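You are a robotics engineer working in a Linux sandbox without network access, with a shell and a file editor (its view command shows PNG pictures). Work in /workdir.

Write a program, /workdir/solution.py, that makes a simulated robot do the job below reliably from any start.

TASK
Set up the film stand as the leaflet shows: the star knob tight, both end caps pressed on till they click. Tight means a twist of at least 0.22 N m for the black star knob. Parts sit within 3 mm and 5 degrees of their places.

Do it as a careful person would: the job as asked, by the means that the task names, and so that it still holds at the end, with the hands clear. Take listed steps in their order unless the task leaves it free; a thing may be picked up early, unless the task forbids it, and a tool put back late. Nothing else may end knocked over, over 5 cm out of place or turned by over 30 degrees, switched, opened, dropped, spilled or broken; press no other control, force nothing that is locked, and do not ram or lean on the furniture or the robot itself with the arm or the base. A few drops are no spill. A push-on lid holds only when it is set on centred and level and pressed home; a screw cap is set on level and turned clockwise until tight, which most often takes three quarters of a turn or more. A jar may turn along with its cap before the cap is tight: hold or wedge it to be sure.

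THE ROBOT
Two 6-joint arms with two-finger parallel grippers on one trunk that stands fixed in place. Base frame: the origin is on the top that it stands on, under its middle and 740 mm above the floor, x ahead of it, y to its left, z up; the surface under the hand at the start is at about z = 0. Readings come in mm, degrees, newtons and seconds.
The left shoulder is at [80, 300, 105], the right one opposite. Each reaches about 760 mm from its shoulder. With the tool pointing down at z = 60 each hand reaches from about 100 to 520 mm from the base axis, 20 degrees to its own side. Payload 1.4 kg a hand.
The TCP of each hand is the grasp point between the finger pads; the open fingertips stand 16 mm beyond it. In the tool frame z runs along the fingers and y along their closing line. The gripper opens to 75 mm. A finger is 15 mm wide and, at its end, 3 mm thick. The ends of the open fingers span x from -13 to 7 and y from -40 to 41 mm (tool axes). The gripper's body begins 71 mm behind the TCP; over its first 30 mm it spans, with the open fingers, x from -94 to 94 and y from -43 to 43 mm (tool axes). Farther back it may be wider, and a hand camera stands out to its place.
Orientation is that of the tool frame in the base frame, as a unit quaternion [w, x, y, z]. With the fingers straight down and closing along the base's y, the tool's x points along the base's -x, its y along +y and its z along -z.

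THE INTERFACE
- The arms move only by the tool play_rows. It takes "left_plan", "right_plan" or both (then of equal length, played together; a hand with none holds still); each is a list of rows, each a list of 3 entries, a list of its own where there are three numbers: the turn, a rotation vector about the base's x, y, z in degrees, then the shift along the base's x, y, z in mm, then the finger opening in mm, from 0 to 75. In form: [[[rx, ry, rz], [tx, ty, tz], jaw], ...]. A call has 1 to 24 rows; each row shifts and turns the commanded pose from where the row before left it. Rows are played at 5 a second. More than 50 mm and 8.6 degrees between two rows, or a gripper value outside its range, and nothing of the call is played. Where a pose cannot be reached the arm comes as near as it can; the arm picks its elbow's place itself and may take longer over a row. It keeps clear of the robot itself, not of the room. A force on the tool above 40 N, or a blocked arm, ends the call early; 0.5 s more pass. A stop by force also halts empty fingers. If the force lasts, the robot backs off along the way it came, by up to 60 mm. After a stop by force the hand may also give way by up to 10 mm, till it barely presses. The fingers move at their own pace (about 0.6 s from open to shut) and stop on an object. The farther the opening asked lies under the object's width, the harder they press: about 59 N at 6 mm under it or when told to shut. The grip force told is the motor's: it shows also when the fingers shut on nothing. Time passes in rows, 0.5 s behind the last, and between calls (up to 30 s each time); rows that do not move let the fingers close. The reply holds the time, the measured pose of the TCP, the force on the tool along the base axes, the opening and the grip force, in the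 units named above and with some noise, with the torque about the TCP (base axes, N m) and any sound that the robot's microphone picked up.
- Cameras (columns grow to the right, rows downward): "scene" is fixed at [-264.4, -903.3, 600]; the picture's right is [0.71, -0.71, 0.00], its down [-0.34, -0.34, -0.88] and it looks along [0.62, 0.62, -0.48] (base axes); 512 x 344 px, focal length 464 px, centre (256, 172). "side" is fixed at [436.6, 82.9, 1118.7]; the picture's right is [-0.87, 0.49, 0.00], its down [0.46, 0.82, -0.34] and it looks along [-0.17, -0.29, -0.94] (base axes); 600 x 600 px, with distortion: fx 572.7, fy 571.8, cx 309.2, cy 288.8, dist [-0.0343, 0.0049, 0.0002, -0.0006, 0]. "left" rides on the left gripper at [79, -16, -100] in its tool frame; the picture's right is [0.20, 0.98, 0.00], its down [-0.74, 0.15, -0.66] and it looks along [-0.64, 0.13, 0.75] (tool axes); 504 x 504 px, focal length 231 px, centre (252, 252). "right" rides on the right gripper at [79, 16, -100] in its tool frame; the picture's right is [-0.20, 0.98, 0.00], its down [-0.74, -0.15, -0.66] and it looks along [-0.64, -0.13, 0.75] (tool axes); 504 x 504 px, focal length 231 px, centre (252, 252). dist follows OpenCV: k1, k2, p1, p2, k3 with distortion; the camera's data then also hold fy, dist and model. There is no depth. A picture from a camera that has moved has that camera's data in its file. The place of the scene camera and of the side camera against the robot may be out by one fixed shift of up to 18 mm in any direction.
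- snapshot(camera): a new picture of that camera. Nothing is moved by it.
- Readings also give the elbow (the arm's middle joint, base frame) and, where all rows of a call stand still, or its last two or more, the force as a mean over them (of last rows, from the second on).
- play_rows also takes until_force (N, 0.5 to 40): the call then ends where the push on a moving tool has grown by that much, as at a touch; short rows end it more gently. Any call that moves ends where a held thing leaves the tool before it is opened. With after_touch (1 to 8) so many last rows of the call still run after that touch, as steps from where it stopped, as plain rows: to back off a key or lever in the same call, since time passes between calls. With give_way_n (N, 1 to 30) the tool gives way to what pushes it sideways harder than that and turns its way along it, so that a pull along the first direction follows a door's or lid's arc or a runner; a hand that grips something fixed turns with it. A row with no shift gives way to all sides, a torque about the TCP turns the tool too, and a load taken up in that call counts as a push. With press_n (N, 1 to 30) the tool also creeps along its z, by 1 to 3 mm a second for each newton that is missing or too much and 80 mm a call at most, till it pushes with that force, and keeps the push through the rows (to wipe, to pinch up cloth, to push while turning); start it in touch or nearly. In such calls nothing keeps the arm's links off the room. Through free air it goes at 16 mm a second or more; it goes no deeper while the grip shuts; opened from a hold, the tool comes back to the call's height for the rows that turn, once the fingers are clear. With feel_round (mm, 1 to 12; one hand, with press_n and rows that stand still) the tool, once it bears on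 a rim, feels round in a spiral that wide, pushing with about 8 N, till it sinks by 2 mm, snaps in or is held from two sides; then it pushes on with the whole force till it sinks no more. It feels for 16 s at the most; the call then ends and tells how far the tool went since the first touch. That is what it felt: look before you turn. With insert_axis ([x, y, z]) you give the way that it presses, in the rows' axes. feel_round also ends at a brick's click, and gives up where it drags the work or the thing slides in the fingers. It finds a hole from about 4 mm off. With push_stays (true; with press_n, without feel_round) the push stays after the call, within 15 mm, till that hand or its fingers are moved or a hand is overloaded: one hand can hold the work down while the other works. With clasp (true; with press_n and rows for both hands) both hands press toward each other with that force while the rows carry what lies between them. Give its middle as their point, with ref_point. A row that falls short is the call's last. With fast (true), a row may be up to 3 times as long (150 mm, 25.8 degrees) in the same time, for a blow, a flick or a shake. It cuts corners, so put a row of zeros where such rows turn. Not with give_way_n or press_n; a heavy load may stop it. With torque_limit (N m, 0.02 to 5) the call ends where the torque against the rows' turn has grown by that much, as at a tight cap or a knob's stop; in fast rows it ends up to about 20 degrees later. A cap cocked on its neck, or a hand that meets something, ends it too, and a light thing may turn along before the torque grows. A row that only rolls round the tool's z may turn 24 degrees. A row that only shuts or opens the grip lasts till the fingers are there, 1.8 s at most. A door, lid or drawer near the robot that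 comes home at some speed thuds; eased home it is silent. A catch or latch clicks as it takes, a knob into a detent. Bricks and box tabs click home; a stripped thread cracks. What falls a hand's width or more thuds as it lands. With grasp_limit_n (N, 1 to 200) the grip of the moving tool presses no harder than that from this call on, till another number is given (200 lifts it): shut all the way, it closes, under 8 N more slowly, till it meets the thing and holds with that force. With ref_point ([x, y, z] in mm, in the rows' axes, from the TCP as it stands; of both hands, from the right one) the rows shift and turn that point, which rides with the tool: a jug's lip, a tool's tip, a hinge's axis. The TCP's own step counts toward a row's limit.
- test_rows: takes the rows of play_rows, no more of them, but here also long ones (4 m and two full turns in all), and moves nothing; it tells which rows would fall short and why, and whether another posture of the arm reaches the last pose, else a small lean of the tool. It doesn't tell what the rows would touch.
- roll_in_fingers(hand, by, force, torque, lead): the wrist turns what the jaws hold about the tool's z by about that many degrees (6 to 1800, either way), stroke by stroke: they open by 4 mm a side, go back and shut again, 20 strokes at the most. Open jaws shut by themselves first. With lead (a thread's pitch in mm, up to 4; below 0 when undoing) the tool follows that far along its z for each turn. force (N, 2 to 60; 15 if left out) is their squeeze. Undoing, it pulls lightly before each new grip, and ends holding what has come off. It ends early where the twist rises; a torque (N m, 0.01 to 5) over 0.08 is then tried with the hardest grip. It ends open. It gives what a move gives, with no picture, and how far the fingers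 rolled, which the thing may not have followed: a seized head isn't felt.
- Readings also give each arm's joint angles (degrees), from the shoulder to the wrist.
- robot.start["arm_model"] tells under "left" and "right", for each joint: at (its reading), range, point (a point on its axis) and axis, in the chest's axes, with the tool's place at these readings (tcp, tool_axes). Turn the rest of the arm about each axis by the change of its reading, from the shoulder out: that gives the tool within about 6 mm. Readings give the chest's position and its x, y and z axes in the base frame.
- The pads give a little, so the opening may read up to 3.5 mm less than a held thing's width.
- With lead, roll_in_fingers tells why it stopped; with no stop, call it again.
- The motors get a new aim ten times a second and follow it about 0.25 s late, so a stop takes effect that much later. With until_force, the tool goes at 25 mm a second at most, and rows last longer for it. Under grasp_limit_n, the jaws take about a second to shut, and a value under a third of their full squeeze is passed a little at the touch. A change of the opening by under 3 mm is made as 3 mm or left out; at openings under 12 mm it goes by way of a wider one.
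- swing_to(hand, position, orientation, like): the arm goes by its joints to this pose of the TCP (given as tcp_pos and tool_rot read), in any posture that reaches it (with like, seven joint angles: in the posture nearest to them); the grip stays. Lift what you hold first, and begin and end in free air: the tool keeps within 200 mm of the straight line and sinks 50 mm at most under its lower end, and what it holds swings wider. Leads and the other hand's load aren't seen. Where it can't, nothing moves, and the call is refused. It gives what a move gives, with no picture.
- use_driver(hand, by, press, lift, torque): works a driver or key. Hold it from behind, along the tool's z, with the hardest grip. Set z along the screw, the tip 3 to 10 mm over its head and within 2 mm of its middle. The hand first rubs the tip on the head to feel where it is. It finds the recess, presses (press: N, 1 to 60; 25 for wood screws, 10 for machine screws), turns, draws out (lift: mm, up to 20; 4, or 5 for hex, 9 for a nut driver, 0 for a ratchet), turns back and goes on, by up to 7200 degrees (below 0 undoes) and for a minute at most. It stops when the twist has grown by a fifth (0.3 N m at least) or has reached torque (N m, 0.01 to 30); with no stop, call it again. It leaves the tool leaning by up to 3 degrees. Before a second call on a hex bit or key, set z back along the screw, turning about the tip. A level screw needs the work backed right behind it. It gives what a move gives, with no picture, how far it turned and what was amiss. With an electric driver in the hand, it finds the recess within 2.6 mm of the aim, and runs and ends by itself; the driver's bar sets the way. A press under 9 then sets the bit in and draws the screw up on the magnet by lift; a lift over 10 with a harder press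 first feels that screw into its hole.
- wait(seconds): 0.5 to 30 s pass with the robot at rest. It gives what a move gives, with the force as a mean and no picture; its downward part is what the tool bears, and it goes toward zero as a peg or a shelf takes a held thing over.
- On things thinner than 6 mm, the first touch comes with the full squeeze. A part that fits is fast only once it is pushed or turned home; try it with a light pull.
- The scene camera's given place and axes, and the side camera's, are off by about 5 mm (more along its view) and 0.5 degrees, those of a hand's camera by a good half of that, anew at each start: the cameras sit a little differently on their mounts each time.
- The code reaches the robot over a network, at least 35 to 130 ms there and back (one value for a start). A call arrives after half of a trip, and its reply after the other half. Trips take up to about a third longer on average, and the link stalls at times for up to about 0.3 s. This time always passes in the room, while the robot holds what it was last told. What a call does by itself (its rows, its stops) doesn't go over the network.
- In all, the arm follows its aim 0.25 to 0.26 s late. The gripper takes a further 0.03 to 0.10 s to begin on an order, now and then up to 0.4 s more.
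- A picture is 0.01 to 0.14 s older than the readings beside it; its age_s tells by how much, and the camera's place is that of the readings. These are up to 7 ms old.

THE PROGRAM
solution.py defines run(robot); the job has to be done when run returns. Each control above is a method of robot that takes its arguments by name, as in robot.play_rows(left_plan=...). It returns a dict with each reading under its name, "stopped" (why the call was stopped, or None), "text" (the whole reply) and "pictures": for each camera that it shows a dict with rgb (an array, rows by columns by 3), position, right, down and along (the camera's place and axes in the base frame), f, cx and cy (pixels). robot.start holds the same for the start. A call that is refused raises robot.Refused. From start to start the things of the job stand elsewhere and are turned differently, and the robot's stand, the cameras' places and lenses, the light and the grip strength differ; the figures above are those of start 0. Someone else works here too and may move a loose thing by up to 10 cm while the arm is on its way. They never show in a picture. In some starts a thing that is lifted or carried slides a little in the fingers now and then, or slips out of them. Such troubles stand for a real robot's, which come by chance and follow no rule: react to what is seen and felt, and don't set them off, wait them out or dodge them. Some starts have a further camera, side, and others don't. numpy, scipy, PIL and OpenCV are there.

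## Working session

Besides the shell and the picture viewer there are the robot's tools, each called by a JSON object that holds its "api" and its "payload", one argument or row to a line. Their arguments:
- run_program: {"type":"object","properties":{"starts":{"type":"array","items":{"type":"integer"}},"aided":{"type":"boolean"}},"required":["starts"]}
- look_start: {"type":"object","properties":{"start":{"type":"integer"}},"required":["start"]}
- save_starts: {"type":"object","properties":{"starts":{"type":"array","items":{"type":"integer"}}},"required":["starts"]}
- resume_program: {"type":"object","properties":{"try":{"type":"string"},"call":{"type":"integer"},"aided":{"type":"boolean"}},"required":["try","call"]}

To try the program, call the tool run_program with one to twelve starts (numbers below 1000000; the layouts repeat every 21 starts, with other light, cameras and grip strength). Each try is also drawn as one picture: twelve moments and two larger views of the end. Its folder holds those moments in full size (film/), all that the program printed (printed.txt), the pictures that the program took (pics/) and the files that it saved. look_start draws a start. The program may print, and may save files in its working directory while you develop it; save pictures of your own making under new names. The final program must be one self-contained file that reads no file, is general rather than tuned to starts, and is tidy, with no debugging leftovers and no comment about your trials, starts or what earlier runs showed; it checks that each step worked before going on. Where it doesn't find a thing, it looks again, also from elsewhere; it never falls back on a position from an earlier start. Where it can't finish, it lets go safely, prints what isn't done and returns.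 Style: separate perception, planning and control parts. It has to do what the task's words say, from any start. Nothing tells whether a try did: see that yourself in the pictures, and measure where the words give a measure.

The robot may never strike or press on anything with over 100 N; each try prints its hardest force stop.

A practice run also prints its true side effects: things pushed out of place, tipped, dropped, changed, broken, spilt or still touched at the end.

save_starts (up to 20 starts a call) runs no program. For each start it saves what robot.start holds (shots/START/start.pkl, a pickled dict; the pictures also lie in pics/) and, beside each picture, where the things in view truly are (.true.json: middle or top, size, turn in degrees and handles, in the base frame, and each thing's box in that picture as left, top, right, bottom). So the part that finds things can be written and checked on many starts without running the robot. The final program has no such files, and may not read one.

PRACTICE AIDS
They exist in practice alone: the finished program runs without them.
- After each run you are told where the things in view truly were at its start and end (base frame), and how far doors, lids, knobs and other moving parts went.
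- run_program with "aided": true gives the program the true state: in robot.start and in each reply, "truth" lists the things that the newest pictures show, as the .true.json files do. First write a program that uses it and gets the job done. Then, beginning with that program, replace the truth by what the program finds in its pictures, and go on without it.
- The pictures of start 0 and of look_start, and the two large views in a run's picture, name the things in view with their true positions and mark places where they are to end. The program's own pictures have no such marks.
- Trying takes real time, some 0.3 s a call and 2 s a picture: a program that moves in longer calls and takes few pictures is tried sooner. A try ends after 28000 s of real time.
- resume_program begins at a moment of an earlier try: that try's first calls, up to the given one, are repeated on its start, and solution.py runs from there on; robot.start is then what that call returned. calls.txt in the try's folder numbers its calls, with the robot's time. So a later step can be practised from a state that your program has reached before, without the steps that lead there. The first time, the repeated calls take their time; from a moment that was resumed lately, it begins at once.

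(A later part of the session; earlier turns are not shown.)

```bash
cd /workdir && cat src/s7_task.py; cat hooks.py; cat off.py; cat mk.sh lg.sh pv.py
```

```text
# ======================================================================================
# The task
# ======================================================================================

class Job:
    HOVER = 11
    STROKE, THREAD_LEAD, THREAD_START, TIGHT = 120, 1.5, 8, 0.45

    def __init__(self, robot):
        self.robot, self.scene = robot, Scene()
        self.calibration, self.planner = self.scene.calibration, Planner(self.scene)
        self.arms = {hand: Arm(robot, hand, self.calibration) for hand in HANDS}

    # ---------------------------------------------------------------- moving

    def go(self, arm, posture):
        """Takes an arm through free air to a posture, once the other one is at rest."""
        for other in self.arms.values():
            if other is not arm and np.abs(other.joints - REST).max() > 4:
                self.travel(other, REST)
        self.travel(arm, posture)

    def travel(self, arm, posture):
        route = self.planner.route(arm.hand, arm.joints, posture, arm.jaw, arm.load)
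        if not route:
            raise Setback(f"the {arm.hand} arm has no free way")
        arm.follow(route)

    def go_above(self, arm, option):
        self.go(arm, self.calibration.joints(arm.hand, raised(option.pose, option.lift), margin=-1.0))

    # ---------------------------------------------------------------- looking round

    def draw_in(self, arm, picture):
        """Takes a hand from its start up to its perch, clear of the stand's posts and the leaflet."""
        red, green, blue = np.moveaxis(picture.rgb[:200].astype(float), -1, 0)
        if ((blue > 1.55 * red) & (blue > 1.15 * green)).mean() > 0.1:
            arm.glide(raised(arm.tool, np.clip(153 - arm.tool[2, 3], 0, 35)))
        else:
            arm.glide(shift(-50, 28 * HANDS[arm.hand], 0) @ arm.tool)
        arm.follow([perch(arm.joints[0], arm.joints[5])])
        arm.jaw = 10.0
        arm.follow([perch(0, HANDS[arm.hand] * 90)])

    def sweep(self, arm, stops):
        """Pictures from the perch; each stop is a yaw and a roll of the hand toward the other arm."""
        pictures, inward = [], -HANDS[arm.hand]
        for yaw, roll in stops:
            posture = perch(inward * yaw, inward * roll)
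            if self.scene.wall is None:
                arm.follow([posture])
            elif self.planner.gaps(arm.hand, posture[None], arm.jaw) > 20:
                self.travel(arm, posture)
            else:
                continue
            pictures.append(arm.picture())
        return pictures

    def survey(self):
        """Looks over the table between the arms first, and outward once it is known where the wall is."""
        scene, pictures = self.scene, []
        first = {hand: arm.picture(self.robot.start) for hand, arm in self.arms.items()}
        for hand, arm in self.arms.items():
            self.draw_in(arm, first[hand])
        for hand, arm in self.arms.items():
            own = self.sweep(arm, ((0, -90), (25, -90), (50, -90), (75, -90), (60, 90), (35, 90), (10, 90)))
            scene.tones[hand] = table_tone(own)
            scene.calibrate_on_fingers(first[hand])
            pictures += own
        if not scene.find_stand(pictures):
            for arm in self.arms.values():
                pictures += self.sweep(arm, ((45, 0), (20, 45), (20, -45), (0, -110), (0, 110), (0, 0)))
            if not scene.find_stand(pictures):
                raise Stuck("the stand was not found")
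        scene.find_leaflet(pictures)
        scene.map_table(pictures)
        for arm in self.arms.values():
            pictures += self.sweep(arm, ((-15, 90), (-40, 90), (-65, 90), (-25, -90)))
            self.travel(arm, REST)
        scene.map_table(pictures)
        scene.find_parts(pictures)
        self.search(pictures)

    def look_at(self, points, weights, without=()):
        """Takes the picture that shows most of the weighted points."""
        blanks = [arm.blank_picture(joints) for hand, arm in self.arms.items() for joints in self.planner.lookouts(hand)]
        for blank in self.planner.best_views(blanks, points, weights, without):
            arm = self.arms[blank.hand]
            if np.abs(arm.joints - blank.joints).max() > 4 and self.planner.route(
                    arm.hand, arm.joints, blank.joints, arm.jaw):
                self.go(arm, blank.joints)
                return arm.picture()
        raise Setback("there is no place to look from")

    def search(self, pictures=(), most=12):
        """Looks for missing parts: first where they were lost, then where the table was seen least."""
        scene, pictures = self.scene, list(pictures)
        points = scene.cells[::6, ::6].reshape(-1, 3) + 10 * UP
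        points = points[scene.near_table(points)]
        reach = np.min([norm(points - arm_base(hand)) for hand in HANDS], 0)
        weights = np.clip((720 - reach) / 100, 0, 1)
        weights *= 0.03 + sum(np.exp(-(norm((points - trace)[:, :2]) / 130) ** 2) for trace in scene.traces)
        for picture in pictures:
            weights *= 1 - 0.9 * scene.sight(picture, points)
        for _ in range(most):
            if set(scene.missing()) <= {HOLDER}:
                break
            pictures.append(self.look_at(points, weights))
            weights *= 1 - 0.9 * scene.sight(pictures[-1], points)
            scene.review(pictures[-1])
            scene.find_parts(pictures[-1:], pictures)
        scene.traces.clear()

    def loose(self, kind):
        """The parts of a kind that are still to be fitted."""
        def known():
            return [thing for thing in self.scene.things if thing.kind is kind and not thing.fitted]

        if self.scene.traces or not known():
            self.search(most=16)
        if not known():
            raise Stuck(f"the {kind.name} was not found")
        return known()

    # ---------------------------------------------------------------- taking and leaving

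    def locate(self, arm, thing):
        """Finds a thing under the hand, and gives the picture."""
        picture = arm.picture()
        if not self.scene.observe(picture, thing):
            self.scene.lose(thing, thing.place)
            raise Setback(f"the {thing.kind.name} is not where it was")
        return picture

    def take(self, arm, thing, option):
        kind, hold = thing.kind, inverse(thing.pose) @ option.pose
        arm.jaw = opening(kind)
        self.go_above(arm, option)
        self.calibration.track(thing, spread(6, 6, 0.3, 0.1, 0.1, 4 if thing.shows_yaw else 0.1))
        self.scene.review(self.locate(arm, thing), but=thing)
        if self.scene.traces or np.isinf(self.planner.rate_picks(arm.hand, thing, (thing.pose @ hold)[None])):
            raise Setback(f"things round the {kind.name} are not where they were")
        arm.glide(raised(thing.pose @ hold, 18))
        self.locate(arm, thing)
        arm.glide(thing.pose @ hold, stride=5, until_force=12)
        if norm(difference(arm.tool, thing.pose @ hold)[:3]) < 5:
            arm.grip(0.0)
        if abs(arm.width - kind.width) > 5:
            arm.grip(opening(kind))
            self.scene.lose(thing, thing.place)
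            raise Setback(f"the fingers did not get the {kind.name}")
        pose = inverse(arm.tool) @ thing.pose
        arm.load, arm.clicked = Load(thing, shift(0, -apply(pose, UP * kind.tips)[1], 0) @ pose), False
        self.scene.things.remove(thing)
        arm.rise(option.lift)

    def find_load(self, arm, picture):
        """Updates how the held thing sits in the fingers, and gives its pose in the room."""
        fit = self.scene.see_load(picture, arm.load.thing.kind, arm.load.pose)
        if not fit:
            raise Setback(f"the {arm.load.thing.kind.name} can't be made out in the fingers")
        arm.load.pose = inverse(self.calibration.tool(arm.hand, picture.joints)) @ fit.pose
        return fit.pose

    def tool_for(self, arm, goal):
        """The tool's pose that brings the held thing to a goal, turned no more than it has to be."""
        spin = heading((inverse(goal) @ arm.tool @ arm.load.pose)[:, 0])
        if arm.load.thing.kind is TIE_BAR:
            spin -= wrap(spin, 180)
        return goal @ turn(2, spin) @ inverse(arm.load.pose)

    def let_go(self, arm, thing, pose, lift):
        arm.load = None
        arm.grip(opening(thing.kind))
        thing.pose = pose
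        self.scene.things.append(thing)
        arm.rise(lift)

    def set_down(self, arm, seat, option):
        """Stands the held thing on the table."""
        self.go_above(arm, option)
        self.find_load(arm, arm.picture())
        goal = self.tool_for(arm, seat.pose)
        arm.glide(raised(goal, 10), rest=0)
        arm.glide(raised(goal, -2), stride=4, until_force=8)
        pose = arm.tool @ arm.load.pose
        self.let_go(arm, arm.load.thing, shift(*pose[:2, 3], 0) @ turn(2, heading(pose[:, 0])), self.planner.PICK_LIFT)

    # ---------------------------------------------------------------- fitting

    def aim(self, arm, step):
        """Looks at the held thing and the stand together. Gives the tool's pose that seats the thing."""
        picture = arm.picture()
        self.find_load(arm, picture)
        stand = self.scene.observe(picture, self.scene.stand, held=[(step.kind, arm.load.pose)])
        self.find_load(arm, picture)
        return self.tool_for(arm, (stand or self.scene.stand).pose @ step.pose)

    def sunk(self, arm, step, seated):
        """How far the held thing's foot is below the top of its post."""
        return step.depth + seated[2, 3] - arm.tool[2, 3]

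    def find_post(self, arm, step):
        """Lowers the held thing onto its post. Gives the tool's pose that seats it.

        A touch on the post's top tells how far off the camera judged the thing's distance to be.
        If making up for that does not help, the hand feels round for the hole.
        """
        arm.glide(raised(self.aim(arm, step), step.depth + 7))
        seated = self.aim(arm, step)
        for attempt in range(3):
            for height in (4.5, 2.5):
                arm.glide(raised(seated, step.depth + height), rest=0)
            arm.glide(raised(seated, step.depth - 8), stride=2, until_force=8)
            if attempt == 2 and self.sunk(arm, step, seated) < 4.5:
                arm.press(5, feel_round=5)
                seated = shift(*(arm.tool - seated)[:2, 3], 0) @ seated
            sunk = self.sunk(arm, step, seated)
            if self.start_thread(arm) if step.kind is KNOB else sunk > 4.5:
                return seated
            ray = apply(arm.tool, arm.load.pose[:3, 3] - CAMERA_MOUNT[arm.hand][:3, 3]) - arm.tool[:3, 3]
            if attempt == 0:
                seated = shift(ray / ray[2] * -np.clip(sunk, -2.5, 2.5)) @ seated
            arm.glide(raised(seated, step.depth + 7), stride=5)
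        raise Setback(f"the {step.kind.name} does not go on its post")

    def start_thread(self, arm):
        """Turns the knob under a light push, then tries it with a light pull. Tells whether it holds."""
        start, axis = arm.tool, (arm.tool @ arm.load.pose)[:3, 3]
        arc = turned(start, axis, np.linspace(0, self.STROKE, 17))
        arm.trace(arc[1:], press_n=5, insert_axis=[0, 0, -1], torque_limit=0.4)
        low = arm.tool
        arm.glide(raised(low, 9), stride=3, until_force=8)
        if arm.tool[2, 3] - low[2, 3] < 4:
            return True
        arm.trace([raised(pose, 6) for pose in arc[::-1]])
        return False

    def tighten(self, arm, step, seated):
        """Screws the knob down stroke by stroke, until the twist has grown well beyond that of free turning."""
        axis, free_twists = (self.scene.stand.pose @ step.pose)[:3, 3], [0.0]
        arm.load = None
        for stroke in range(30):
            start = raised(seated, max(0.0, self.THREAD_START - stroke * self.THREAD_LEAD * self.STROKE / 360))
            arc = turned(start, axis, np.linspace(0, self.STROKE, 17))
            arm.grip(64)
            arm.trace(arc[::-1])
            arm.grip(0.0)
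            if abs(arm.width - KNOB.width) > 7:
                break
            if arm.trace(arc[1:], torque_limit=0.2):
                free_twists.append(arm.twist)
                continue
            angle = wrap(heading(start[:, 0]) - heading(arm.tool[:, 0]))
            for pose in turned(start, axis, np.arange(angle + 4, self.STROKE + 4, 4)):
                arm.trace([pose], rest=3)
                if arm.twist > self.TIGHT + np.median(free_twists):
                    return
        arm.grip(64)
        raise Stuck("the knob does not get tight")

    def press_home(self, arm, seated):
        """Presses a cap on, harder each time, until it clicks."""
        arm.glide(seated, stride=4, until_force=8)
        for force in (12, 17, 22):
            if not arm.clicked:
                arm.press(force)
        if not arm.clicked:
            raise Setback("the cap does not click")

    def confirm_seat(self, arm, thing):
        """Checks by sight that a part has gone down to its place, from elsewhere too if need be."""
        picture, weights = arm.picture(), np.ones(len(thing.inside))
        for _ in range(3):
            fit = self.scene.check(picture, thing, spread(0.6, 0.6, 4, 0.3, 0.3, 25 if thing.kind is KNOB else 0.5))
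            if fit and fit.quality > 0.35 and abs(fit.pose[2, 3] - thing.place[2]) < 3:
                thing.fitted = True
                return
            weights *= 1 - 0.9 * self.scene.sight(picture, thing.inside, [thing])
            picture = self.look_at(thing.inside, weights, [thing])
        self.scene.lose(thing, thing.place)
        raise Setback(f"the {thing.kind.name} is not seen in its place")

    def fit(self, step):
        """Does one step of the leaflet, by way of the table if no single grip will do."""
        seat = Seat(self.scene.stand.pose @ step.pose, step.depth + self.HOVER, step.slide,
                    twist=self.STROKE * (step.kind is KNOB), most_tilt=32)
        for _ in range(6):
            way = self.planner.next_transfer(self.loose(step.kind), seat)
            if not way:
                break
            arm = self.arms[way.hand]
            self.take(arm, way.thing, way.pick)
            if way.seat is not seat:
                self.set_down(arm, way.seat, way.place)
                continue
            self.go_above(arm, way.place)
            seated = self.find_post(arm, step)
            if step.kind is KNOB:
                self.tighten(arm, step, way.place.pose)
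            elif step.kind is CAP:
                self.press_home(arm, seated)
            else:
                drop = seat.rise - way.place.lift
                arm.glide(raised(seated, min(drop, step.depth - self.sunk(arm, step, seated))), stride=5, until_force=8)
            self.let_go(arm, way.thing, self.scene.stand.pose @ step.pose, self.sunk(arm, step, seated) + self.HOVER)
            return self.confirm_seat(arm, way.thing)
        raise Setback(f"there is no way to bring the {step.kind.name} to its place")

    # ---------------------------------------------------------------- setbacks and the end

    def recover(self):
        """Gets the hands empty and up from the table."""
        for arm in self.arms.values():
            if arm.load and arm.width < 5:
                self.scene.lose(arm.load.thing, arm.tool[:3, 3])
                arm.load = None
            if np.abs(arm.joints - REST).max() > 4:
                arm.rise(40, until_force=15)
            way = arm.load and self.planner.set_aside(arm.hand, arm.load)
            if way:
                self.set_down(arm, *way)

    def insist(self, step):
        for attempt in range(6):
            try:
                if attempt:
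                    self.recover()
                return self.fit(step)
            except Setback as setback:
                print(f"Setback: {setback}.")
        raise Stuck(f"the {step.kind.name} could not be fitted")

    def clear_hands(self):
        for arm in self.arms.values():
            self.travel(arm, REST)


def run(robot):
    job = Job(robot)
    job.survey()
    for step in STEPS:
        job.insist(step)
    job.clear_hands()


# ---- development hooks
import pickle as _pk, time as _t, traceback as _tb
np.set_printoptions(suppress=True, precision=2, linewidth=200)
_F = None; _PICS = []; _R = {}
def L(*a):
    print(f"[{_R.get('n',0)} {_R.get('t',0):.0f}s]", *a, file=_F, flush=True)
class _Robot:
    def __init__(s, r): s.r, s.start, s.Refused = r, r.start, r.Refused; _R['n'] = 0
    def __getattr__(s, n):
        def f(**k):
            r = getattr(s.r, n)(**k); _R['n'] += 1; _R['t'] = r.get('time_s', _R.get('t', 0))
            if 'truth' in r: _R['truth'] = r['truth']
            if n == 'play_rows':
                h = 'left' if 'left_plan' in k else 'right'; rows = k[h + '_plan']
                odd = [l[:150] for l in r['text'].split('\n') if not l.startswith(('time_s', 'left_', 'right_', 'chest', 'truth')) and 'joints allow' not in l]
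                o = {a: b for a, b in k.items() if 'plan' not in a and a != 'insert_axis'}
                if odd or o or _R.get('v'): L('ODD' if odd else '  ', h[0], len(rows), np.sum([x[1] for x in rows], 0).round(1), o, r[h + '_tcp_pos'], 'F', r[h + '_ft_force'], 'M', r[h + '_moment'], 'w', r[h + '_gripper_width'], odd)
            return r
        return f
def _wrap(cls, name, after):
    old = getattr(cls, name)
    def f(self, *a, **k):
        r = old(self, *a, **k); after(self, r, *a, **k); return r
    setattr(cls, name, f)
def _keep(tag, picture, view, thing_kind, pose, fit=None):
    same = next((d['jpg'] for d in _PICS[-14:] if d['id'] == id(picture) and (d['joints'] == picture.joints).all()), None)
    _PICS.append(dict(n=_R.get('n', 0), id=id(picture), tag=tag, hand=picture.hand, jpg=cv2.imencode('.png', picture.rgb)[1] if same is None else same, f=picture.focal, c=picture.centre, joints=picture.joints, jaw=picture.jaw, camera=view, kind=thing_kind.name, pose=pose))
def _obs(S, r, p, t, *a, **k):
    _keep('obs', p, S.calibration.camera(p), t.kind, r.pose if r else t.pose, r)
    if S.wall: L('obs', t.kind.name, r and f'q{r.quality:.2f} sh{r.share:.2f} {r.pose[:3, 3].round(1)}', t.place.round(1))
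_wrap(Scene, 'observe', _obs)
def _sl(S, r, p, kind, pose):
    T = S.calibration.tool(p.hand, p.joints); _keep('load', p, S.calibration.camera(p), kind, r.pose if r else T @ pose)
    if r: L('load', kind.name, f'q{r.quality:.2f} sh{r.share:.2f}', 'shift', difference(inverse(T) @ r.pose, pose).round(1), 'at', apply(inverse(S.stand.pose), r.pose[:3, 3]))
    else: L('load NOT SEEN')
_wrap(Scene, 'see_load', _sl)
def _ck(S, r, p, t, cov):
    if cov[2, 2] > 4:
        _keep('check', p, S.calibration.camera(p), t.kind, r.pose if r else t.pose); L('seat', t.kind.name, r and f'q{r.quality:.2f} sh{r.share:.2f} n{r.count} {(r.pose[:3, 3] - t.place).round(1)}')
    elif r and r.share > .7 and (r.quality < .4 or norm(r.pose[:3, 3] - t.place) > 4):
        _keep('review', p, S.calibration.camera(p), t.kind, r.pose); L('review', t.kind.name, f'q{r.quality:.2f} tint{r.tint:.2f} {(r.pose[:3, 3] - t.place).round(1)}')
_wrap(Scene, 'check', _ck)
_wrap(Scene, 'lose', lambda S, r, t, w: L('LOSE', t.kind.name, w))
_wrap(Scene, 'find_parts', lambda S, r, *a: L('parts', len(S.things), [k.name for k in S.missing()], 'last', S.things[-1].kind.name, S.things[-1].place, f'q{S.things[-1].quality:.2f}'))
def _la(J, r, *a):
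    _keep('look', r, J.calibration.camera(r), STAND, J.scene.stand.pose); L('look', r.hand, r.joints.round())
_wrap(Job, 'look_at', _la)
_wrap(Planner, 'next_transfer', lambda P, r, t, s: L('PLAN', r and f'{r.thing.kind.name} {r.thing.place} {r.hand} tilt {angle_between(r.place.pose[:3, 2], -UP):.0f} cost {r.cost:.1f} lift {r.place.lift:.0f}/{r.seat.rise:.0f}' + ('' if r.seat is s else f' PARK {r.seat.pose[:3, 3]}')))
_wrap(Arm, 'grip', lambda A, r, jaw, **k: jaw == 0 and L('grip', A.width))
_wrap(Job, 'sunk', lambda J, r, a, s, seated: L('sunk', round(r, 1), difference(a.tool, seated)[:2]))
_si = Setback.__init__
Setback.__init__ = lambda s, *a: (_si(s, *a), L('SETBACK', *a))[0]
_KN = {k.name: k for k in LOOSE_KINDS + (STAND, LEAFLET)}
def save_state(J, tag, **extra):
    S = J.scene; C = S.calibration
    T = [S.stand, S.leaflet] + S.things + [a.load.thing for a in J.arms.values() if a.load]
    T += [t for t in C.things if t not in T]
    d = dict(T=[(t.kind.name, t.pose, t.quality, t.fitted) for t in T], n=len(S.things), tracked=[T.index(t) for t in C.things], cov=C.cov, errors=C.errors, traces=S.traces,
             tones=S.tones, wall=S.wall, bare=np.packbits(S.bare), arms={h: (a.mount, a.jaw, a.load and (T.index(a.load.thing), a.load.pose), a.reading, a.width, {k: a.lens[k] for k in ('f', 'cx', 'cy')}) for h, a in J.arms.items()}, extra=extra)
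    _pk.dump(d, open(f"state{_R['n']}.pkl", 'wb')); L('STATE', tag)
def load_state(robot, path, n=None):
    import glob; d = _pk.load(open(glob.glob(path)[0], 'rb')); init = Arm.__init__
    def fake(a, robot, hand, cal):
        a.robot, a.hand, a.calibration, a.clicked = robot, hand, cal, False; a.mount, a.jaw, a.load, a.reading, a.width, a.lens = d['arms'][hand]
        a.lens['rgb'] = np.zeros((504, 504, 3), np.uint8); a.joints = solve_joints(hand, a.reading)
        if robot.start and 'left_tcp_pos' in robot.start: a.read(robot.start)
    Arm.__init__ = fake; J = Job(robot); Arm.__init__ = init; S = J.scene; C = S.calibration
    T = [Thing(_KN[n], p, q, f) for n, p, q, f in d['T']]; S.stand, S.leaflet, S.things = T[0], T[1], T[2:2 + d['n']]
    C.things, C.cov, C.errors = [T[i] for i in d['tracked']], d['cov'], d['errors']; S.tones, S.wall, S.traces = d['tones'], d['wall'], d['traces']
    S.cells = np.stack(np.meshgrid(np.arange(-150, 950, 5.0), np.arange(-900, 900, 5.0), [0.0], indexing="ij"), -1)[:, :, 0]
    S.bare = np.unpackbits(d['bare'])[:S.cells[..., 0].size].reshape(S.cells.shape[:2]).astype(bool)
    for a in J.arms.values():
        if a.load: a.load = Load(T[a.load[0]], a.load[1])
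    _R['n'] = n or int(path.split('state')[-1][:-4])
    return J, d['extra']
def go_on(robot, path):
    J, _ = load_state(robot, path); k = sum(t.fitted for t in J.scene.things)
    for step in STEPS[k:]: J.insist(step)
    J.clear_hands()
_wrap(Job, 'survey', lambda J, r: save_state(J, 'survey'))
_wrap(Job, 'fit', lambda J, r, s: save_state(J, 'fitted ' + s.kind.name))
_wrap(Job, 'take', lambda J, r, a, t, *b: save_state(J, 'taken ' + t.kind.name))
_wrap(Job, 'recover', lambda J, r: save_state(J, 'recovered'))
_run = run
def run(robot):
    global _F
    _F = open('log.txt', 'w'); t = _t.time(); _PICS.clear()
    try: _run(_Robot(robot))
    except Exception: L(_tb.format_exc()); print(_tb.format_exc()[-150:])
    _pk.dump(_PICS, open('pics.pkl', 'wb')); L('real', _t.time() - t); _F.close()
# offline helpers with hooks: load states and pictures
import build, sys, glob, pickle, io
src=open('/workdir/sol.py').read()+open('/workdir/hooks.py').read()
exec(compile(src,'sol+hooks','exec'),globals())
_F=sys.stdout
from mont import mont
class Fake: start=None; Refused=Exception
def state(run,n): return load_state(Fake(),f'/workdir/runs/{run}*/state{n}.pkl')
def pics(run): return pickle.load(open(glob.glob(f'/workdir/runs/{run}*/pics.pkl')[0],'rb'))
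def pic(run,n):
    d=next(d for d in pics(run) if d['n']==n)
    return Picture(d['hand'],dict(rgb=cv2.imdecode(d['jpg'],1),f=d['f'],cx=d['c'][0]+.5,cy=d['c'][1]+.5),d['joints'],d['jaw'])
def draw(view,items,pad=14,size=600,whole=False):
    os_=[Outline(view,s,p,most=300) for s,p in items]; px=np.vstack([o.pixels for o in os_])
    if len(px)==0 or whole: lo,hi=np.zeros(2,int),np.array([503,503])
    else: lo=np.maximum(px.min(0)-pad,0).astype(int); hi=np.minimum(px.max(0)+pad,503).astype(int)
    k=size/max(hi-lo)
    c=cv2.resize((255*(view.picture.rgb[lo[1]:hi[1],lo[0]:hi[0],::-1]/255.)**.75).astype(np.uint8),None,fx=k,fy=k,interpolation=cv2.INTER_CUBIC)
    for o in os_:
        for p,ou in zip(o.pixels,o.outer): cv2.circle(c,tuple((((p-lo+.5)*k-.5)*16).astype(int).tolist()),14,(255,0,255) if ou else (255,255,0),-1,cv2.LINE_AA,4)
    return c
cd /workdir; python build.py; cat sol.py $1 hooks.py > solution.py; python -c "import solution"
cut -c1-${2:-200} $(ls -d /workdir/runs/$1*/ | head -1)log.txt | grep -v "^  *File\|^    [a-z~^]\|^  *[~^]"
# python pv.py RUN size n[tagletter][w] ...   (w = whole picture)
from off import *
KN={k.name:k for k in LOOSE_KINDS+(STAND,)}
def dpic(d): return Picture(d['hand'],dict(rgb=cv2.imdecode(d['jpg'],1),f=d['f'],cx=d['c'][0]+.5,cy=d['c'][1]+.5),d['joints'],d['jaw'])
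def dview(d):
    p=dpic(d); tool=d['camera']@inverse(CAMERA_MOUNT[d['hand']])
    return View(p,d['camera'],vec(.155,.02),[(fingers(round(d['jaw'])),tool,1.5),(palm(round(d['jaw'])),tool,2)])
if __name__=='__main__':
    ims=[]; size=int(sys.argv[2]); last=None
    for a in sys.argv[3:]:
        run=sys.argv[1]
        if ':' in a: run,a=a.split(':')
        if run!=last: P=pics(run); last=run
        w=a.endswith('w'); a=a.rstrip('w')
        ds=[d for d in P if a in (f"{d['n']}",f"{d['n']}{d['tag'][0]}")]
        for d in ds[-1:]:
            im=draw(dview(d),[(KN[d['kind']].shape,d['pose'])],size=size,whole=w,pad=25); cv2.putText(im,f"{d['n']}",(2,12),0,.45,(0,0,255),1); ims.append(im)
    cv2.imwrite('view/a.png',mont(ims,max(1,1500//size)))
```

```bash
cd /workdir && bash lg.sh 026_start0 170 | grep -v "^\[[0-9]* [0-9]*s\]    " | head -150
```

```text
[52 75s] parts 12 [] last black film roll [459.16 -69.67   0.  ] q0.72
[52 75s] STATE survey
[52 75s] PLAN cork brake disc [346.97  17.16   0.  ] right tilt 8 cost 8.1 lift 80/125
[54 108s] obs cork brake disc q0.97 sh1.00 [346.1  18.5   0.6] [346.   18.2   0.3]
[56 110s] obs cork brake disc q0.98 sh1.00 [345.2  20.1   0.7] [345.6  19.1   0.3]
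[58 114s] grip 58.7
[59 115s] STATE taken cork brake disc
[61 119s] load cork brake disc q0.93 sh0.84 shift [-0.1 -0.2  0.2  0.3 -0.5 -0. ] at [  0.36  53.38 139.3 ]
[61 119s] obs film stand q0.94 sh0.87 [ 372. -254.   -0.] [ 371.8 -254.2   -0.1]
[61 119s] load cork brake disc q0.93 sh0.84 shift [ 0.  -0.   0.1  0.1 -0.   0. ] at [ -0.57  52.99 139.  ]
[63 121s] load cork brake disc q0.93 sh0.84 shift [-0. -0. -0.  0. -0.  0.] at [  0.55  54.32 133.25]
[63 121s] obs film stand q0.95 sh0.87 [ 372.  -253.3   -0.1] [ 372.  -253.9   -0.1]
[63 121s] load cork brake disc q0.93 sh0.84 shift [ 0. -0.  0.  0.  0.  0.] at [  0.48  53.96 133.14]
[66 125s] sunk 8.7 [-0.14 -0.82]
[66 125s] sunk 8.7 [-0.14 -0.82]
[67 128s] sunk 67.0 [ 1.39 -0.62]
[70 132s] seat cork brake disc q0.98 sh0.83 n118 [ 0.1 -0.   0.4]
[70 132s] STATE fitted cork brake disc
[70 132s] PLAN red core plug [521.01  48.19   0.  ] right tilt 32 cost 8.4 lift 95/115
[72 135s] obs red core plug q0.88 sh1.00 [521.   48.8   0.5] [520.9  48.5   0.1]
[74 137s] obs red core plug q0.85 sh1.00 [521.2  48.1   0.4] [520.9  48.3   0.1]
[76 140s] grip 52.1
[77 142s] STATE taken red core plug
[79 145s] load red core plug q0.69 sh0.91 shift [-1.8 -0.3  0.4 -0.2 -0.   0.2] at [ -1.03  54.45 138.12]
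[79 145s] obs film stand q0.86 sh0.53 [ 372.5 -254.1    0.2] [ 372.1 -254.1   -0.1]
[79 145s] load red core plug q0.70 sh0.91 shift [-0.   0.  -0.1 -0.  -0.   0. ] at [ -1.46  54.51 137.76]
[81 146s] load red core plug q0.67 sh0.91 shift [ 0.2  0.  -0.2  0.  -0.1 -0. ] at [ -0.35  53.48 134.12]
[81 146s] obs film stand q0.91 sh0.51 [ 372.2 -254.4    0.1] [ 372.1 -254.2   -0.1]
[81 146s] load red core plug q0.67 sh0.91 shift [ 0.   0.  -0.1  0.  -0.   0. ] at [ -0.52  53.53 133.98]
[84 150s] sunk 8.8 [1.4  0.49]
[84 150s] sunk 8.8 [1.4  0.49]
[85 155s] sunk 83.8 [0.7  1.14]
[88 158s] seat red core plug q0.95 sh0.92 n205 [-0.9  1.8  1.1]
[88 158s] STATE fitted red core plug
[88 158s] PLAN black film roll [458.69 -69.13   0.  ] right tilt 16 cost 3.0 lift 105/105
[90 161s] obs black film roll q0.87 sh1.00 [457.2 -69.4  -1.5] [457.5 -69.1  -0.7]
[92 162s] obs black film roll q0.75 sh1.00 [456.9 -68.2  -1.1] [457.3 -68.6  -0.9]
[94 166s] grip 53.3
[95 168s] STATE taken black film roll
[97 171s] load black film roll q0.73 sh0.87 shift [-0.1 -0.6  0.1 -0.   0.  -0.1] at [ -0.09  56.49 140.12]
[97 171s] obs film stand q0.94 sh0.88 [ 372.2 -254.7    0.2] [ 372.1 -254.3    0. ]
[97 171s] load black film roll q0.74 sh0.87 shift [-0.  -0.  -0.   0.   0.  -0.1] at [ -0.07  56.52 140.06]
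[99 172s] load black film roll q0.67 sh0.87 shift [-0.  -0.1 -0.   0.  -0.  -0.1] at [ -2.35  53.91 133.29]
[99 172s] obs film stand q0.91 sh0.85 [ 372.4 -255.4    0.2] [ 372.1 -254.5    0. ]
[99 172s] load black film roll q0.68 sh0.87 shift [ 0.   0.  -0.  -0.   0.  -0.1] at [ -2.4   54.08 133.25]
[102 176s] sunk 9.9 [-0.21 -0.85]
[102 176s] sunk 9.9 [-0.21 -0.85]
[103 181s] sunk 92.4 [ 0.85 -0.46]
[106 184s] seat black film roll q0.69 sh0.92 n188 [ 0.4 -0.5 -2.6]
[106 184s] STATE fitted black film roll
[106 184s] PLAN yellow core plug [148.13 -27.34   0.  ] right tilt 8 cost 2.2 lift 65/65
[108 189s] obs yellow core plug q0.89 sh1.00 [146.8 -25.    0.4] [146.8 -25.1   0.2]
[110 190s] obs yellow core plug q0.90 sh1.00 [146.4 -24.5   0.4] [146.7 -24.9   0.3]
[112 194s] grip 52.4
[113 196s] STATE taken yellow core plug
[115 200s] load yellow core plug q0.88 sh0.85 shift [-0.8 -0.2 -0.3 -0.  -0.5 -0. ] at [ -0.18  55.73 140.67]
[115 200s] obs film stand q0.94 sh0.85 [ 371.9 -254.6   -0. ] [ 372.2 -254.8   -0. ]
[115 200s] load yellow core plug q0.88 sh0.85 shift [-0.1 -0.   0.   0.  -0.  -0. ] at [ -0.08  55.71 140.61]
[117 201s] load yellow core plug q0.91 sh0.85 shift [ 0.2  0.  -0.1 -0.   0.2  0. ] at [ -1.71  54.72 133.77]
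[117 201s] obs film stand q0.96 sh0.83 [ 371.9 -254.9   -0. ] [ 372.2 -254.8   -0. ]
[117 201s] load yellow core plug q0.92 sh0.85 shift [ 0.   0.  -0.1 -0.   0.   0. ] at [ -1.69  54.78 133.77]
[120 206s] sunk 8.6 [ 0.5  -0.94]
[120 206s] sunk 8.6 [ 0.5  -0.94]
[121 208s] sunk 53.6 [0.11 0.63]
[124 211s] seat yellow core plug q0.96 sh0.93 n141 [-0.8  0.1 -0.5]
[124 211s] STATE fitted yellow core plug
[124 211s] PLAN steel pressure ring [390.91 152.23   0.  ] right tilt 32 cost 5.1 lift 35/35
[126 215s] obs steel pressure ring q0.50 sh1.00 [392.3 153.5   0.6] [392.3 153.2   0.1]
[128 217s] obs steel pressure ring q0.49 sh1.00 [392.6 152.5   0.6] [392.2 152.6   0.4]
[130 221s] grip 30.8
[131 222s] STATE taken steel pressure ring
[133 227s] load steel pressure ring q0.68 sh0.80 shift [-0.9 -0.5 -0.3  0.1 -1.9 -0.1] at [ -2.73  54.37 141.28]
[133 227s] obs film stand q0.87 sh0.44 [ 372.6 -254.5    0.4] [ 372.1 -254.8   -0.1]
[133 227s] load steel pressure ring q0.66 sh0.81 shift [-0.3 -0.2  0.3  0.1 -0.2 -0.1] at [ -2.33  54.23 141.04]
[135 229s] load steel pressure ring q0.75 sh0.80 shift [-0.1  0.1  0.3 -0.2  0.2  0.1] at [ -0.74  54.43 133.68]
[135 229s] obs film stand q0.80 sh0.43 [ 372.3 -254.4   -0. ] [ 372.1 -254.7   -0.1]
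[135 229s] load steel pressure ring q0.75 sh0.81 shift [-0.1  0.   0.1 -0.1 -0.   0.1] at [ -0.69  54.43 133.63]
[138 233s] sunk 8.5 [1.57 0.99]
[138 233s] sunk 8.5 [1.57 0.99]
[139 234s] sunk 22.9 [1.44 0.42]
[142 237s] seat steel pressure ring q0.88 sh0.60 n76 [-0.6 -0.1  0. ]
[142 237s] STATE fitted steel pressure ring
[142 237s] PLAN black star knob [ 376.37 -680.3     0.  ] right tilt 16 cost 3.0 lift 25/25
[144 242s] obs black star knob q0.81 sh1.00 [ 375.6 -680.6    0.6] [ 375.5 -680.4    0.2]
[146 244s] obs black star knob q0.81 sh1.00 [ 374.9 -681.2    1.3] [ 375.1 -680.6    0.6]
[148 247s] grip 40.7
[149 248s] STATE taken black star knob
[151 254s] load black star knob q0.75 sh0.81 shift [-0.9 -0.5 -1.8  0.  -0.1 -0.1] at [  2.17  55.09 138.86]
[151 254s] obs film stand q0.95 sh0.27 [ 371.5 -254.5   -0.1] [ 372.2 -254.8   -0.1]
[151 254s] load black star knob q0.74 sh0.81 shift [ 0.  -0.1 -0.1  0.1 -0.  -0. ] at [  2.34  55.07 138.84]
[153 255s] load black star knob q0.76 sh0.83 shift [-0.1 -0.1  0.2  0.1 -0.2  0.1] at [ -1.73  54.64 132.66]
[153 255s] obs film stand q0.97 sh0.28 [ 371.8 -254.8   -0.1] [ 372.2 -254.8   -0.1]
[153 255s] load black star knob q0.78 sh0.83 shift [-0.1 -0.   0.1  0.1 -0.1  0.1] at [ -1.67  54.69 132.59]
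[156 259s] ODD r 7 [  0.1   0.2 -10.3] {'until_force': 8} [372.3, -198.2, 144.1] F [-0.8, 0.4, -0.6] M [-0.09, -0.11, 0.03] w 40.7 ["stopped in row 7 (right hand): the fo
[156 259s] sunk 5.8 [0.45 1.52]
[158 265s] ODD r 5 [0.1 0.  9. ] {'until_force': 8} [370.4, -197.5, 143.8] F [5.6, 2.7, 4.1] M [-0.53, 0.97, -0.05] w 40.7 ["stopped in row 4 (right hand): the force on t
[161 273s] grip 40.7
[165 287s] grip 41.0
[169 299s] grip 40.6
[173 313s] grip 40.7
[177 324s] grip 40.6
[181 336s] grip 40.7
[185 349s] grip 40.6
[189 361s] grip 40.7
[193 373s] grip 40.6
[197 385s] grip 40.6
[201 396s] grip 40.6
[205 407s] grip 40.7
[209 419s] grip 40.6
[213 430s] grip 40.6
[217 441s] grip 40.7
[221 452s] grip 40.7
[225 464s] grip 40.7
[229 476s] grip 40.7
[230 477s] ODD r 17 [-2.5  3.5  0.4] {'torque_limit': 0.2} [370.9, -199.1, 137.3] F [-1.3, -0.4, 0.0] M [-0.04, 0.28, -0.15] w 40.7 ['stopped in row 4 (right hand): the t
[233 482s] sunk 12.5 [-0.93  0.23]
[236 484s] seat black star knob q0.88 sh0.99 n86 [ 0.2  1.4 -1. ]
[236 484s] STATE fitted black star knob
[236 484s] PLAN white guide roller [ 483.42 -252.03    0.  ] right tilt 8 cost 2.8 lift 107/107
[238 489s] obs white guide roller q0.97 sh1.00 [ 482.4 -251.1   -0.1] [ 482.3 -251.1   -0.1]
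[240 490s] obs white guide roller q0.86 sh1.00 [ 483.1 -250.5    0.2] [ 482.7 -250.8   -0.1]
[242 493s] grip 20.4
[243 495s] STATE taken white guide roller
[245 498s] load white guide roller q0.81 sh0.57 shift [-0.2 -0.9 -0.   0.8 -0.1 -0.2] at [-20.81 -32.5  117.9 ]
[245 498s] obs film stand q0.96 sh0.74 [ 372.2 -256.    -0.3] [ 372.2 -254.9   -0.1]
[245 498s] load white guide roller q0.82 sh0.58 shift [-0.   0.   0.   0.1 -0.  -0. ] at [-20.9  -32.34 117.87]
[247 499s] load white guide roller q0.80 sh0.58 shift [0. 0. 0. 0. 0. 0.] at [-20.93 -31.48 116.06]
[247 499s] obs film stand q0.97 sh0.75 [ 371.9 -255.3   -0.5] [ 372.2 -254.9   -0.2]
[247 499s] load white guide roller q0.80 sh0.58 shift [ 0.  0. -0.  0. -0.  0.] at [-20.97 -31.41 116.11]
[250 504s] sunk 9.7 [-0.16  1.98]
[250 504s] sunk 9.7 [-0.16  1.98]
[251 508s] sunk 95.4 [-0.42 -0.74]
[254 512s] seat white guide roller q0.98 sh0.85 n83 [-0.8  0.   0.7]
[254 512s] STATE fitted white guide roller
[254 512s] PLAN white guide roller [ 255.48 -227.3     0.  ] right tilt 8 cost 2.7 lift 107/107
[256 516s] obs white guide roller q0.47 sh1.00 [ 255.2 -226.8    0.2] [ 255.4 -226.7    0.1]
[258 517s] obs white guide roller None [ 255.4 -226.7    0.1]
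[258 517s] LOSE white guide roller [ 255.35 -226.75    0.09]
[258 517s] SETBACK the white guide roller is not where it was
[259 520s] STATE recovered
[261 524s] look right [ 36. -25.  88.  86.   0. -60.]
[261 524s] parts 12 [] last white guide roller [ 255.23 -226.6     0.  ] q0.63
[261 524s] PLAN white guide roller [ 255.23 -226.6     0.  ] right tilt 8 cost 2.6 lift 107/107
[263 529s] obs white guide roller q0.47 sh1.00 [ 255.3 -226.5    0.2] [ 255.3 -226.6    0.1]
[265 531s] obs white guide roller None [ 255.3 -226.6    0.1]
[265 531s] LOSE white guide roller [ 255.32 -226.55    0.11]
[265 531s] SETBACK the white guide roller is not where it was
[266 534s] STATE recovered
[268 537s] look right [ 36. -25.  88.  86.   0. -60.]
[268 537s] parts 12 [] last white guide roller [ 255.17 -226.49    0.  ] q0.63
```

```bash
cd /workdir && bash lg.sh 026_start15 170 | grep -v "^\[[0-9]* [0-9]*s\]    " | head -130; cat t20.py
```

```text
[52 71s] parts 12 [] last black film roll [591.08 313.63   0.  ] q0.67
[52 71s] STATE survey
[52 71s] PLAN cork brake disc [321.64 262.92   0.  ] left tilt 8 cost 8.1 lift 80/125
[54 103s] obs cork brake disc q0.96 sh1.00 [323.  261.3  -0.1] [323.  261.3  -0. ]
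[56 105s] obs cork brake disc q0.98 sh1.00 [323.3 261.    0.1] [323.1 261.2   0. ]
[58 108s] grip 58.5
[59 110s] STATE taken cork brake disc
[61 113s] load cork brake disc q0.92 sh0.91 shift [ 3.2 -0.1 -1.5  0.1  0.4  0. ] at [ -2.87  52.89 140.44]
[61 113s] obs film stand q0.94 sh0.58 [363.7 120.1   0.5] [363.8 120.6   0.1]
[61 113s] load cork brake disc q0.92 sh0.91 shift [ 0.2 -0.  -0.3 -0.   0.1  0. ] at [ -2.98  54.02 139.27]
[63 114s] load cork brake disc q0.90 sh0.91 shift [ 0.1  0.  -0.1 -0.   0.   0.1] at [ -1.49  53.24 133.77]
[63 114s] obs film stand q0.96 sh0.57 [363.5 119.8   0.4] [363.8 120.3   0.1]
[63 114s] load cork brake disc q0.91 sh0.91 shift [ 0.  -0.  -0.  -0.   0.   0.1] at [ -1.66  53.59 133.53]
[66 118s] sunk 8.1 [-0.18 -0.21]
[66 118s] sunk 8.1 [-0.18 -0.21]
[67 121s] sunk 67.9 [0.75 0.22]
[70 124s] seat cork brake disc q0.94 sh0.85 n122 [ 0.2 -0.6  0.2]
[70 124s] STATE fitted cork brake disc
[70 124s] PLAN red core plug [535.93 233.07   0.  ] left tilt 16 cost 7.4 lift 80/115
[72 128s] obs red core plug q0.91 sh1.00 [534.6 231.5   0.2] [534.5 231.5   0.1]
[74 129s] obs red core plug q0.89 sh1.00 [534.9 230.6  -0. ] [534.7 231.    0. ]
[76 132s] grip 52.5
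[77 134s] STATE taken red core plug
[79 137s] load red core plug q0.92 sh0.93 shift [-1.  -0.1  0.3 -0.   0.2 -0. ] at [ -1.92  53.16 134.64]
[79 137s] obs film stand q0.82 sh0.57 [365.  120.6   0.3] [364.1 120.6   0.1]
[79 137s] load red core plug q0.92 sh0.94 shift [-0.  -0.  -0.1 -0.  -0.  -0. ] at [ -2.1   52.73 134.52]
[81 139s] load red core plug q0.90 sh0.93 shift [-0.  0.  0. -0. -0. -0.] at [  0.77  54.65 135.09]
[81 139s] obs film stand q0.82 sh0.53 [364.9 120.7   0.2] [364.2 120.7   0.1]
[81 139s] load red core plug q0.90 sh0.94 shift [ 0.  -0.  -0.1 -0.  -0.  -0. ] at [  0.64  54.39 135.05]
[84 143s] sunk 8.0 [-0.44  0.8 ]
[84 143s] sunk 8.0 [-0.44  0.8 ]
[85 146s] sunk 67.2 [ 0.1 -0.6]
[88 149s] seat red core plug q0.89 sh0.90 n207 [ 0.4 -0.4  1.2]
[88 149s] STATE fitted red core plug
[88 149s] PLAN black film roll [588.1  313.11   0.  ] left tilt 24 cost 3.6 lift 105/105
[90 152s] obs black film roll q0.77 sh1.00 [589.5 310.1  -1.1] [589.8 310.1  -0.4]
[92 154s] obs black film roll q0.75 sh1.00 [589.6 309.5  -0.8] [589.8 309.8  -0.5]
[94 158s] grip 54.8
[95 159s] STATE taken black film roll
[97 163s] load black film roll q0.67 sh0.88 shift [-3.2 -0.1 -2.1  0.5 -0.2 -0.3] at [  0.93  53.17 142.52]
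[97 163s] obs film stand q0.93 sh0.42 [365.2 120.9   0.8] [364.3 121.    0.3]
[97 163s] load black film roll q0.66 sh0.88 shift [ 0.  -0.1 -0.1  0.1 -0.  -0. ] at [  0.83  52.93 142.39]
[99 164s] load black film roll q0.68 sh0.88 shift [ 0.   0.  -0.1  0.   0.   0. ] at [  0.36  54.33 132.78]
[99 164s] obs film stand q0.90 sh0.41 [365.3 121.5   0.6] [364.3 121.2   0.3]
[99 164s] load black film roll q0.70 sh0.88 shift [ 0.   0.  -0.1  0.   0.   0. ] at [  0.32  54.09 132.72]
[102 168s] sunk 8.6 [-0.33  0.73]
[102 168s] sunk 8.6 [-0.33  0.73]
[103 172s] sunk 91.3 [0.41 0.07]
[106 176s] seat black film roll q0.71 sh0.92 n185 [ 2.3  0.1 -2. ]
[106 176s] STATE fitted black film roll
[106 176s] PLAN yellow core plug [240.67 363.22   0.  ] left tilt 16 cost 2.8 lift 65/65
[108 179s] obs yellow core plug q0.89 sh1.00 [240.5 365.3   0. ] [240.5 365.3   0. ]
[110 181s] obs yellow core plug q0.86 sh1.00 [240.6 366.   -0. ] [240.6 365.6  -0. ]
[112 184s] grip 51.5
[113 186s] STATE taken yellow core plug
[115 189s] load yellow core plug q0.89 sh0.88 shift [-0.5  0.   0.  -0.4 -0.2  0.2] at [ -1.55  58.02 139.41]
[115 189s] obs film stand q0.79 sh0.42 [364.2 120.8   0.3] [364.3 120.9   0.3]
[115 189s] load yellow core plug q0.90 sh0.88 shift [-0.   0.   0.  -0.1 -0.   0. ] at [ -1.59  58.07 139.41]
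[117 190s] load yellow core plug q0.88 sh0.88 shift [-0.2 -0.1  1.9  0.3 -0.4 -0.1] at [  0.46  54.   132.87]
[117 190s] obs film stand q0.77 sh0.46 [363.9 119.9   0.4] [364.4 120.8   0.3]
[117 190s] load yellow core plug q0.89 sh0.88 shift [-0.1 -0.   0.2  0.1 -0.  -0. ] at [  0.54  54.15 132.74]
[120 194s] sunk 8.3 [0.13 0.9 ]
[120 194s] sunk 8.3 [0.13 0.9 ]
[121 197s] sunk 54.1 [-0.29 -0.12]
[124 200s] seat yellow core plug q0.94 sh0.89 n133 [-0.8 -1.1 -0.9]
[124 200s] STATE fitted yellow core plug
[124 200s] PLAN steel pressure ring [648.78 416.3    0.  ] left tilt 40 cost 9.6 lift 30/30 PARK [170.   0.   0.]
[126 207s] obs steel pressure ring q0.59 sh1.00 [648.9 416.1   1.2] [648.6 416.    0.2]
[128 208s] obs steel pressure ring q0.57 sh1.00 [649.8 417.1   1.6] [649.4 416.7   0.4]
[130 211s] grip 30.8
[131 213s] STATE taken steel pressure ring
[134 221s] load steel pressure ring q0.49 sh0.86 shift [-0.3  0.1  0.2 -0.2 -1.5  0.2] at [ -56.43 -222.31   30.86]
[136 224s] ODD l 4 [ -0.6  -0.5 -11.4] {'until_force': 8} [170.0, -2.6, 24.6] F [-0.1, -0.9, 1.1] M [0.05, -0.05, 0.0] w 30.8 ["stopped in row 4 (left hand): the force on
[138 227s] PLAN steel pressure ring [172.97  -8.     0.  ] left tilt 16 cost 2.4 lift 35/35
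[140 229s] obs steel pressure ring q0.76 sh1.00 [172.3 -10.2   0.4] [172.4  -9.9   0.2]
[140 229s] review tie bar q0.70 tint0.45 [ 1.8 -4.6  0.2]
[140 229s] review roller holder q0.88 tint0.99 [-1.9 -8.   0.9]
[140 229s] review white guide roller q0.69 tint0.56 [-3.  -5.5  2.2]
[142 231s] obs steel pressure ring q0.77 sh1.00 [171.7 -10.9   0.8] [172.1 -10.3   0.5]
[144 235s] grip 30.5
[145 236s] STATE taken steel pressure ring
[147 240s] load NOT SEEN
[147 240s] SETBACK the steel pressure ring can't be made out in the fingers
[150 249s] load NOT SEEN
[150 249s] SETBACK the steel pressure ring can't be made out in the fingers
[153 253s] load NOT SEEN
[153 253s] SETBACK the steel pressure ring can't be made out in the fingers
[156 256s] load NOT SEEN
[156 256s] SETBACK the steel pressure ring can't be made out in the fingers
[159 260s] load NOT SEEN
[159 260s] SETBACK the steel pressure ring can't be made out in the fingers
[160 263s] ODD l 4 [-0. -0. 40.] {'until_force': 15} [29.8, -121.8, 91.4] F [0.3, 0.7, -0.7] M [0.02, 0.03, 0.0] w 0.0 ['stopped in row 4 (left hand): the held thing left
[161 265s] SETBACK the steel pressure ring slipped out of the fingers
[161 265s] Traceback (most recent call last):
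<run_path>.Stuck: the steel pressure ring could not be fitted

[161 265s] real 189.56100821495056
from pv import *
def knob(c,r,z0,b0,b1,hub,hole):
    prof=((r-b0,z0),(r,z0+b0),(r,24-b1),(r-b1*.3,24-b1*.3),(r-b1,24))
    return Shape(lathe((hub,0),(hub,24),sides=24),*[Solid(np.vstack([circle(a,z,direction(y)*c,16) for a,z in prof])) for y in range(30,360,60)],rims=[rim(hole,24)],smooth=True)
def roll(R,z,core,inner): return Shape(lathe((R,z),(R,60-z)),lathe((core,0),(core,60)),rims=[rim(inner,60),rim(inner,0,-1)])
def ring(b,hole): return drum(16,10,hole,b)
def cork(b,hole): return drum(30,10,hole,b)
def roller(b,hole): return drum(11,75,hole,b)
def plg(up):
    def f(b,t,r0,z1,r1,hole):
        l=lambda z:30-z if up else z
        return Shape(lathe((27,l(b)),(27,l(t))),lathe((r0,l(t)),(r0,l(z1)),(r1,l(30))),rims=[rim(hole,l(30),1-2*up),rim(hole,l(b),2*up-1)])
    return f
def cap(b0,z1,r1,z2,r2): return Shape(lathe((8-b0,0),(8,b0+.01),(8,z1),(r1,z2),(r2,16)),smooth=True)
def bar(b,x,hole): return Shape(block((-42,42),(-12,12),(b,10-b)),rims=[rim(hole,z,f,(s*x,0)) for s in (-1,1) for z,f in ((10-b,1),(b,-1))])
M={'knob':(knob,[16,8,6,1,1.5,12,5.5]),'film roll':(roll,[28,4,22,19.3]),'ring':(ring,[.3,6]),'cork':(cork,[.1,5.5]),'roller':(roller,[.3,4.5]),'red':(plg(False),[.3,9.7,18.5,18,15.5,5.6]),'yellow':(plg(True),[.3,9.7,18.5,18,15.5,5.6]),'cap':(cap,[.3,14.3,7.1,15.4,5.6]),'bar':(bar,[.4,30,4.6])}
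def data(name):
    D=[]
    for f in sorted(glob.glob('runs/01[5-9]*/pics.pkl')+glob.glob('runs/0[2-9]*/pics.pkl')):
        D+=[d for d in pickle.load(open(f,'rb')) if name in d['kind']]
    return D[::max(1,len(D)//14)]
def score(V,shape,poses):
    s=[]
    for v,p in zip(V,poses):
        f=fit_pose(v,shape,None,p,spread(2,2,2,.7,.7,3),search=False); o=Outline(v,shape,f.pose,most=250)
        if len(o.pixels)<8: s.append(0); continue
        r,c=v.picture.nearest_edges(o.pixels,o.normals,2); s.append((np.exp(-r*r/.5)*c).mean())
    return np.mean(s)
if __name__=='__main__':
  for name in sys.argv[1:]:
    fn,x=M[name]; x=np.array(x,float); D=data(name); V=[view(d) for d in D]; k=KN[D[0]['kind']]
    F=[fit_pose(v,fn(*x),k.colour,d['pose'],spread(4,4,3,.5,.5,5)) for v,d in zip(V,D)]
    V,poses=zip(*[(v,f.pose) for v,f in zip(V,F) if f.support>.35]); best=s0=score(V,fn(*x),poses)
    for step in (.8,.4,.4,.2,.1):
        for j in range(len(x)):
            for sg in (1,-1):
                while True:
                    y=x.copy(); y[j]+=sg*step
                    if y[j]<0: break
                    s=score(V,fn(*y),poses)
                    if s<=best+.001: break
                    best,x=s,y
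        poses=[fit_pose(v,fn(*x),None,p,spread(2,2,2,.7,.7,3),search=False).pose for v,p in zip(V,poses)]
    print(name,len(V),f'{s0:.2f}->{best:.2f}',x,flush=True)
    for v in V: v.picture.rgb=(255*(v.picture.rgb/255.)**.6).astype(np.uint8)
    cv2.imwrite(f'view/fit_{name.split()[-1]}.png',mont([draw(v,fn(*x),p,size=370) for v,p in list(zip(V,poses))[:8]],4))
```

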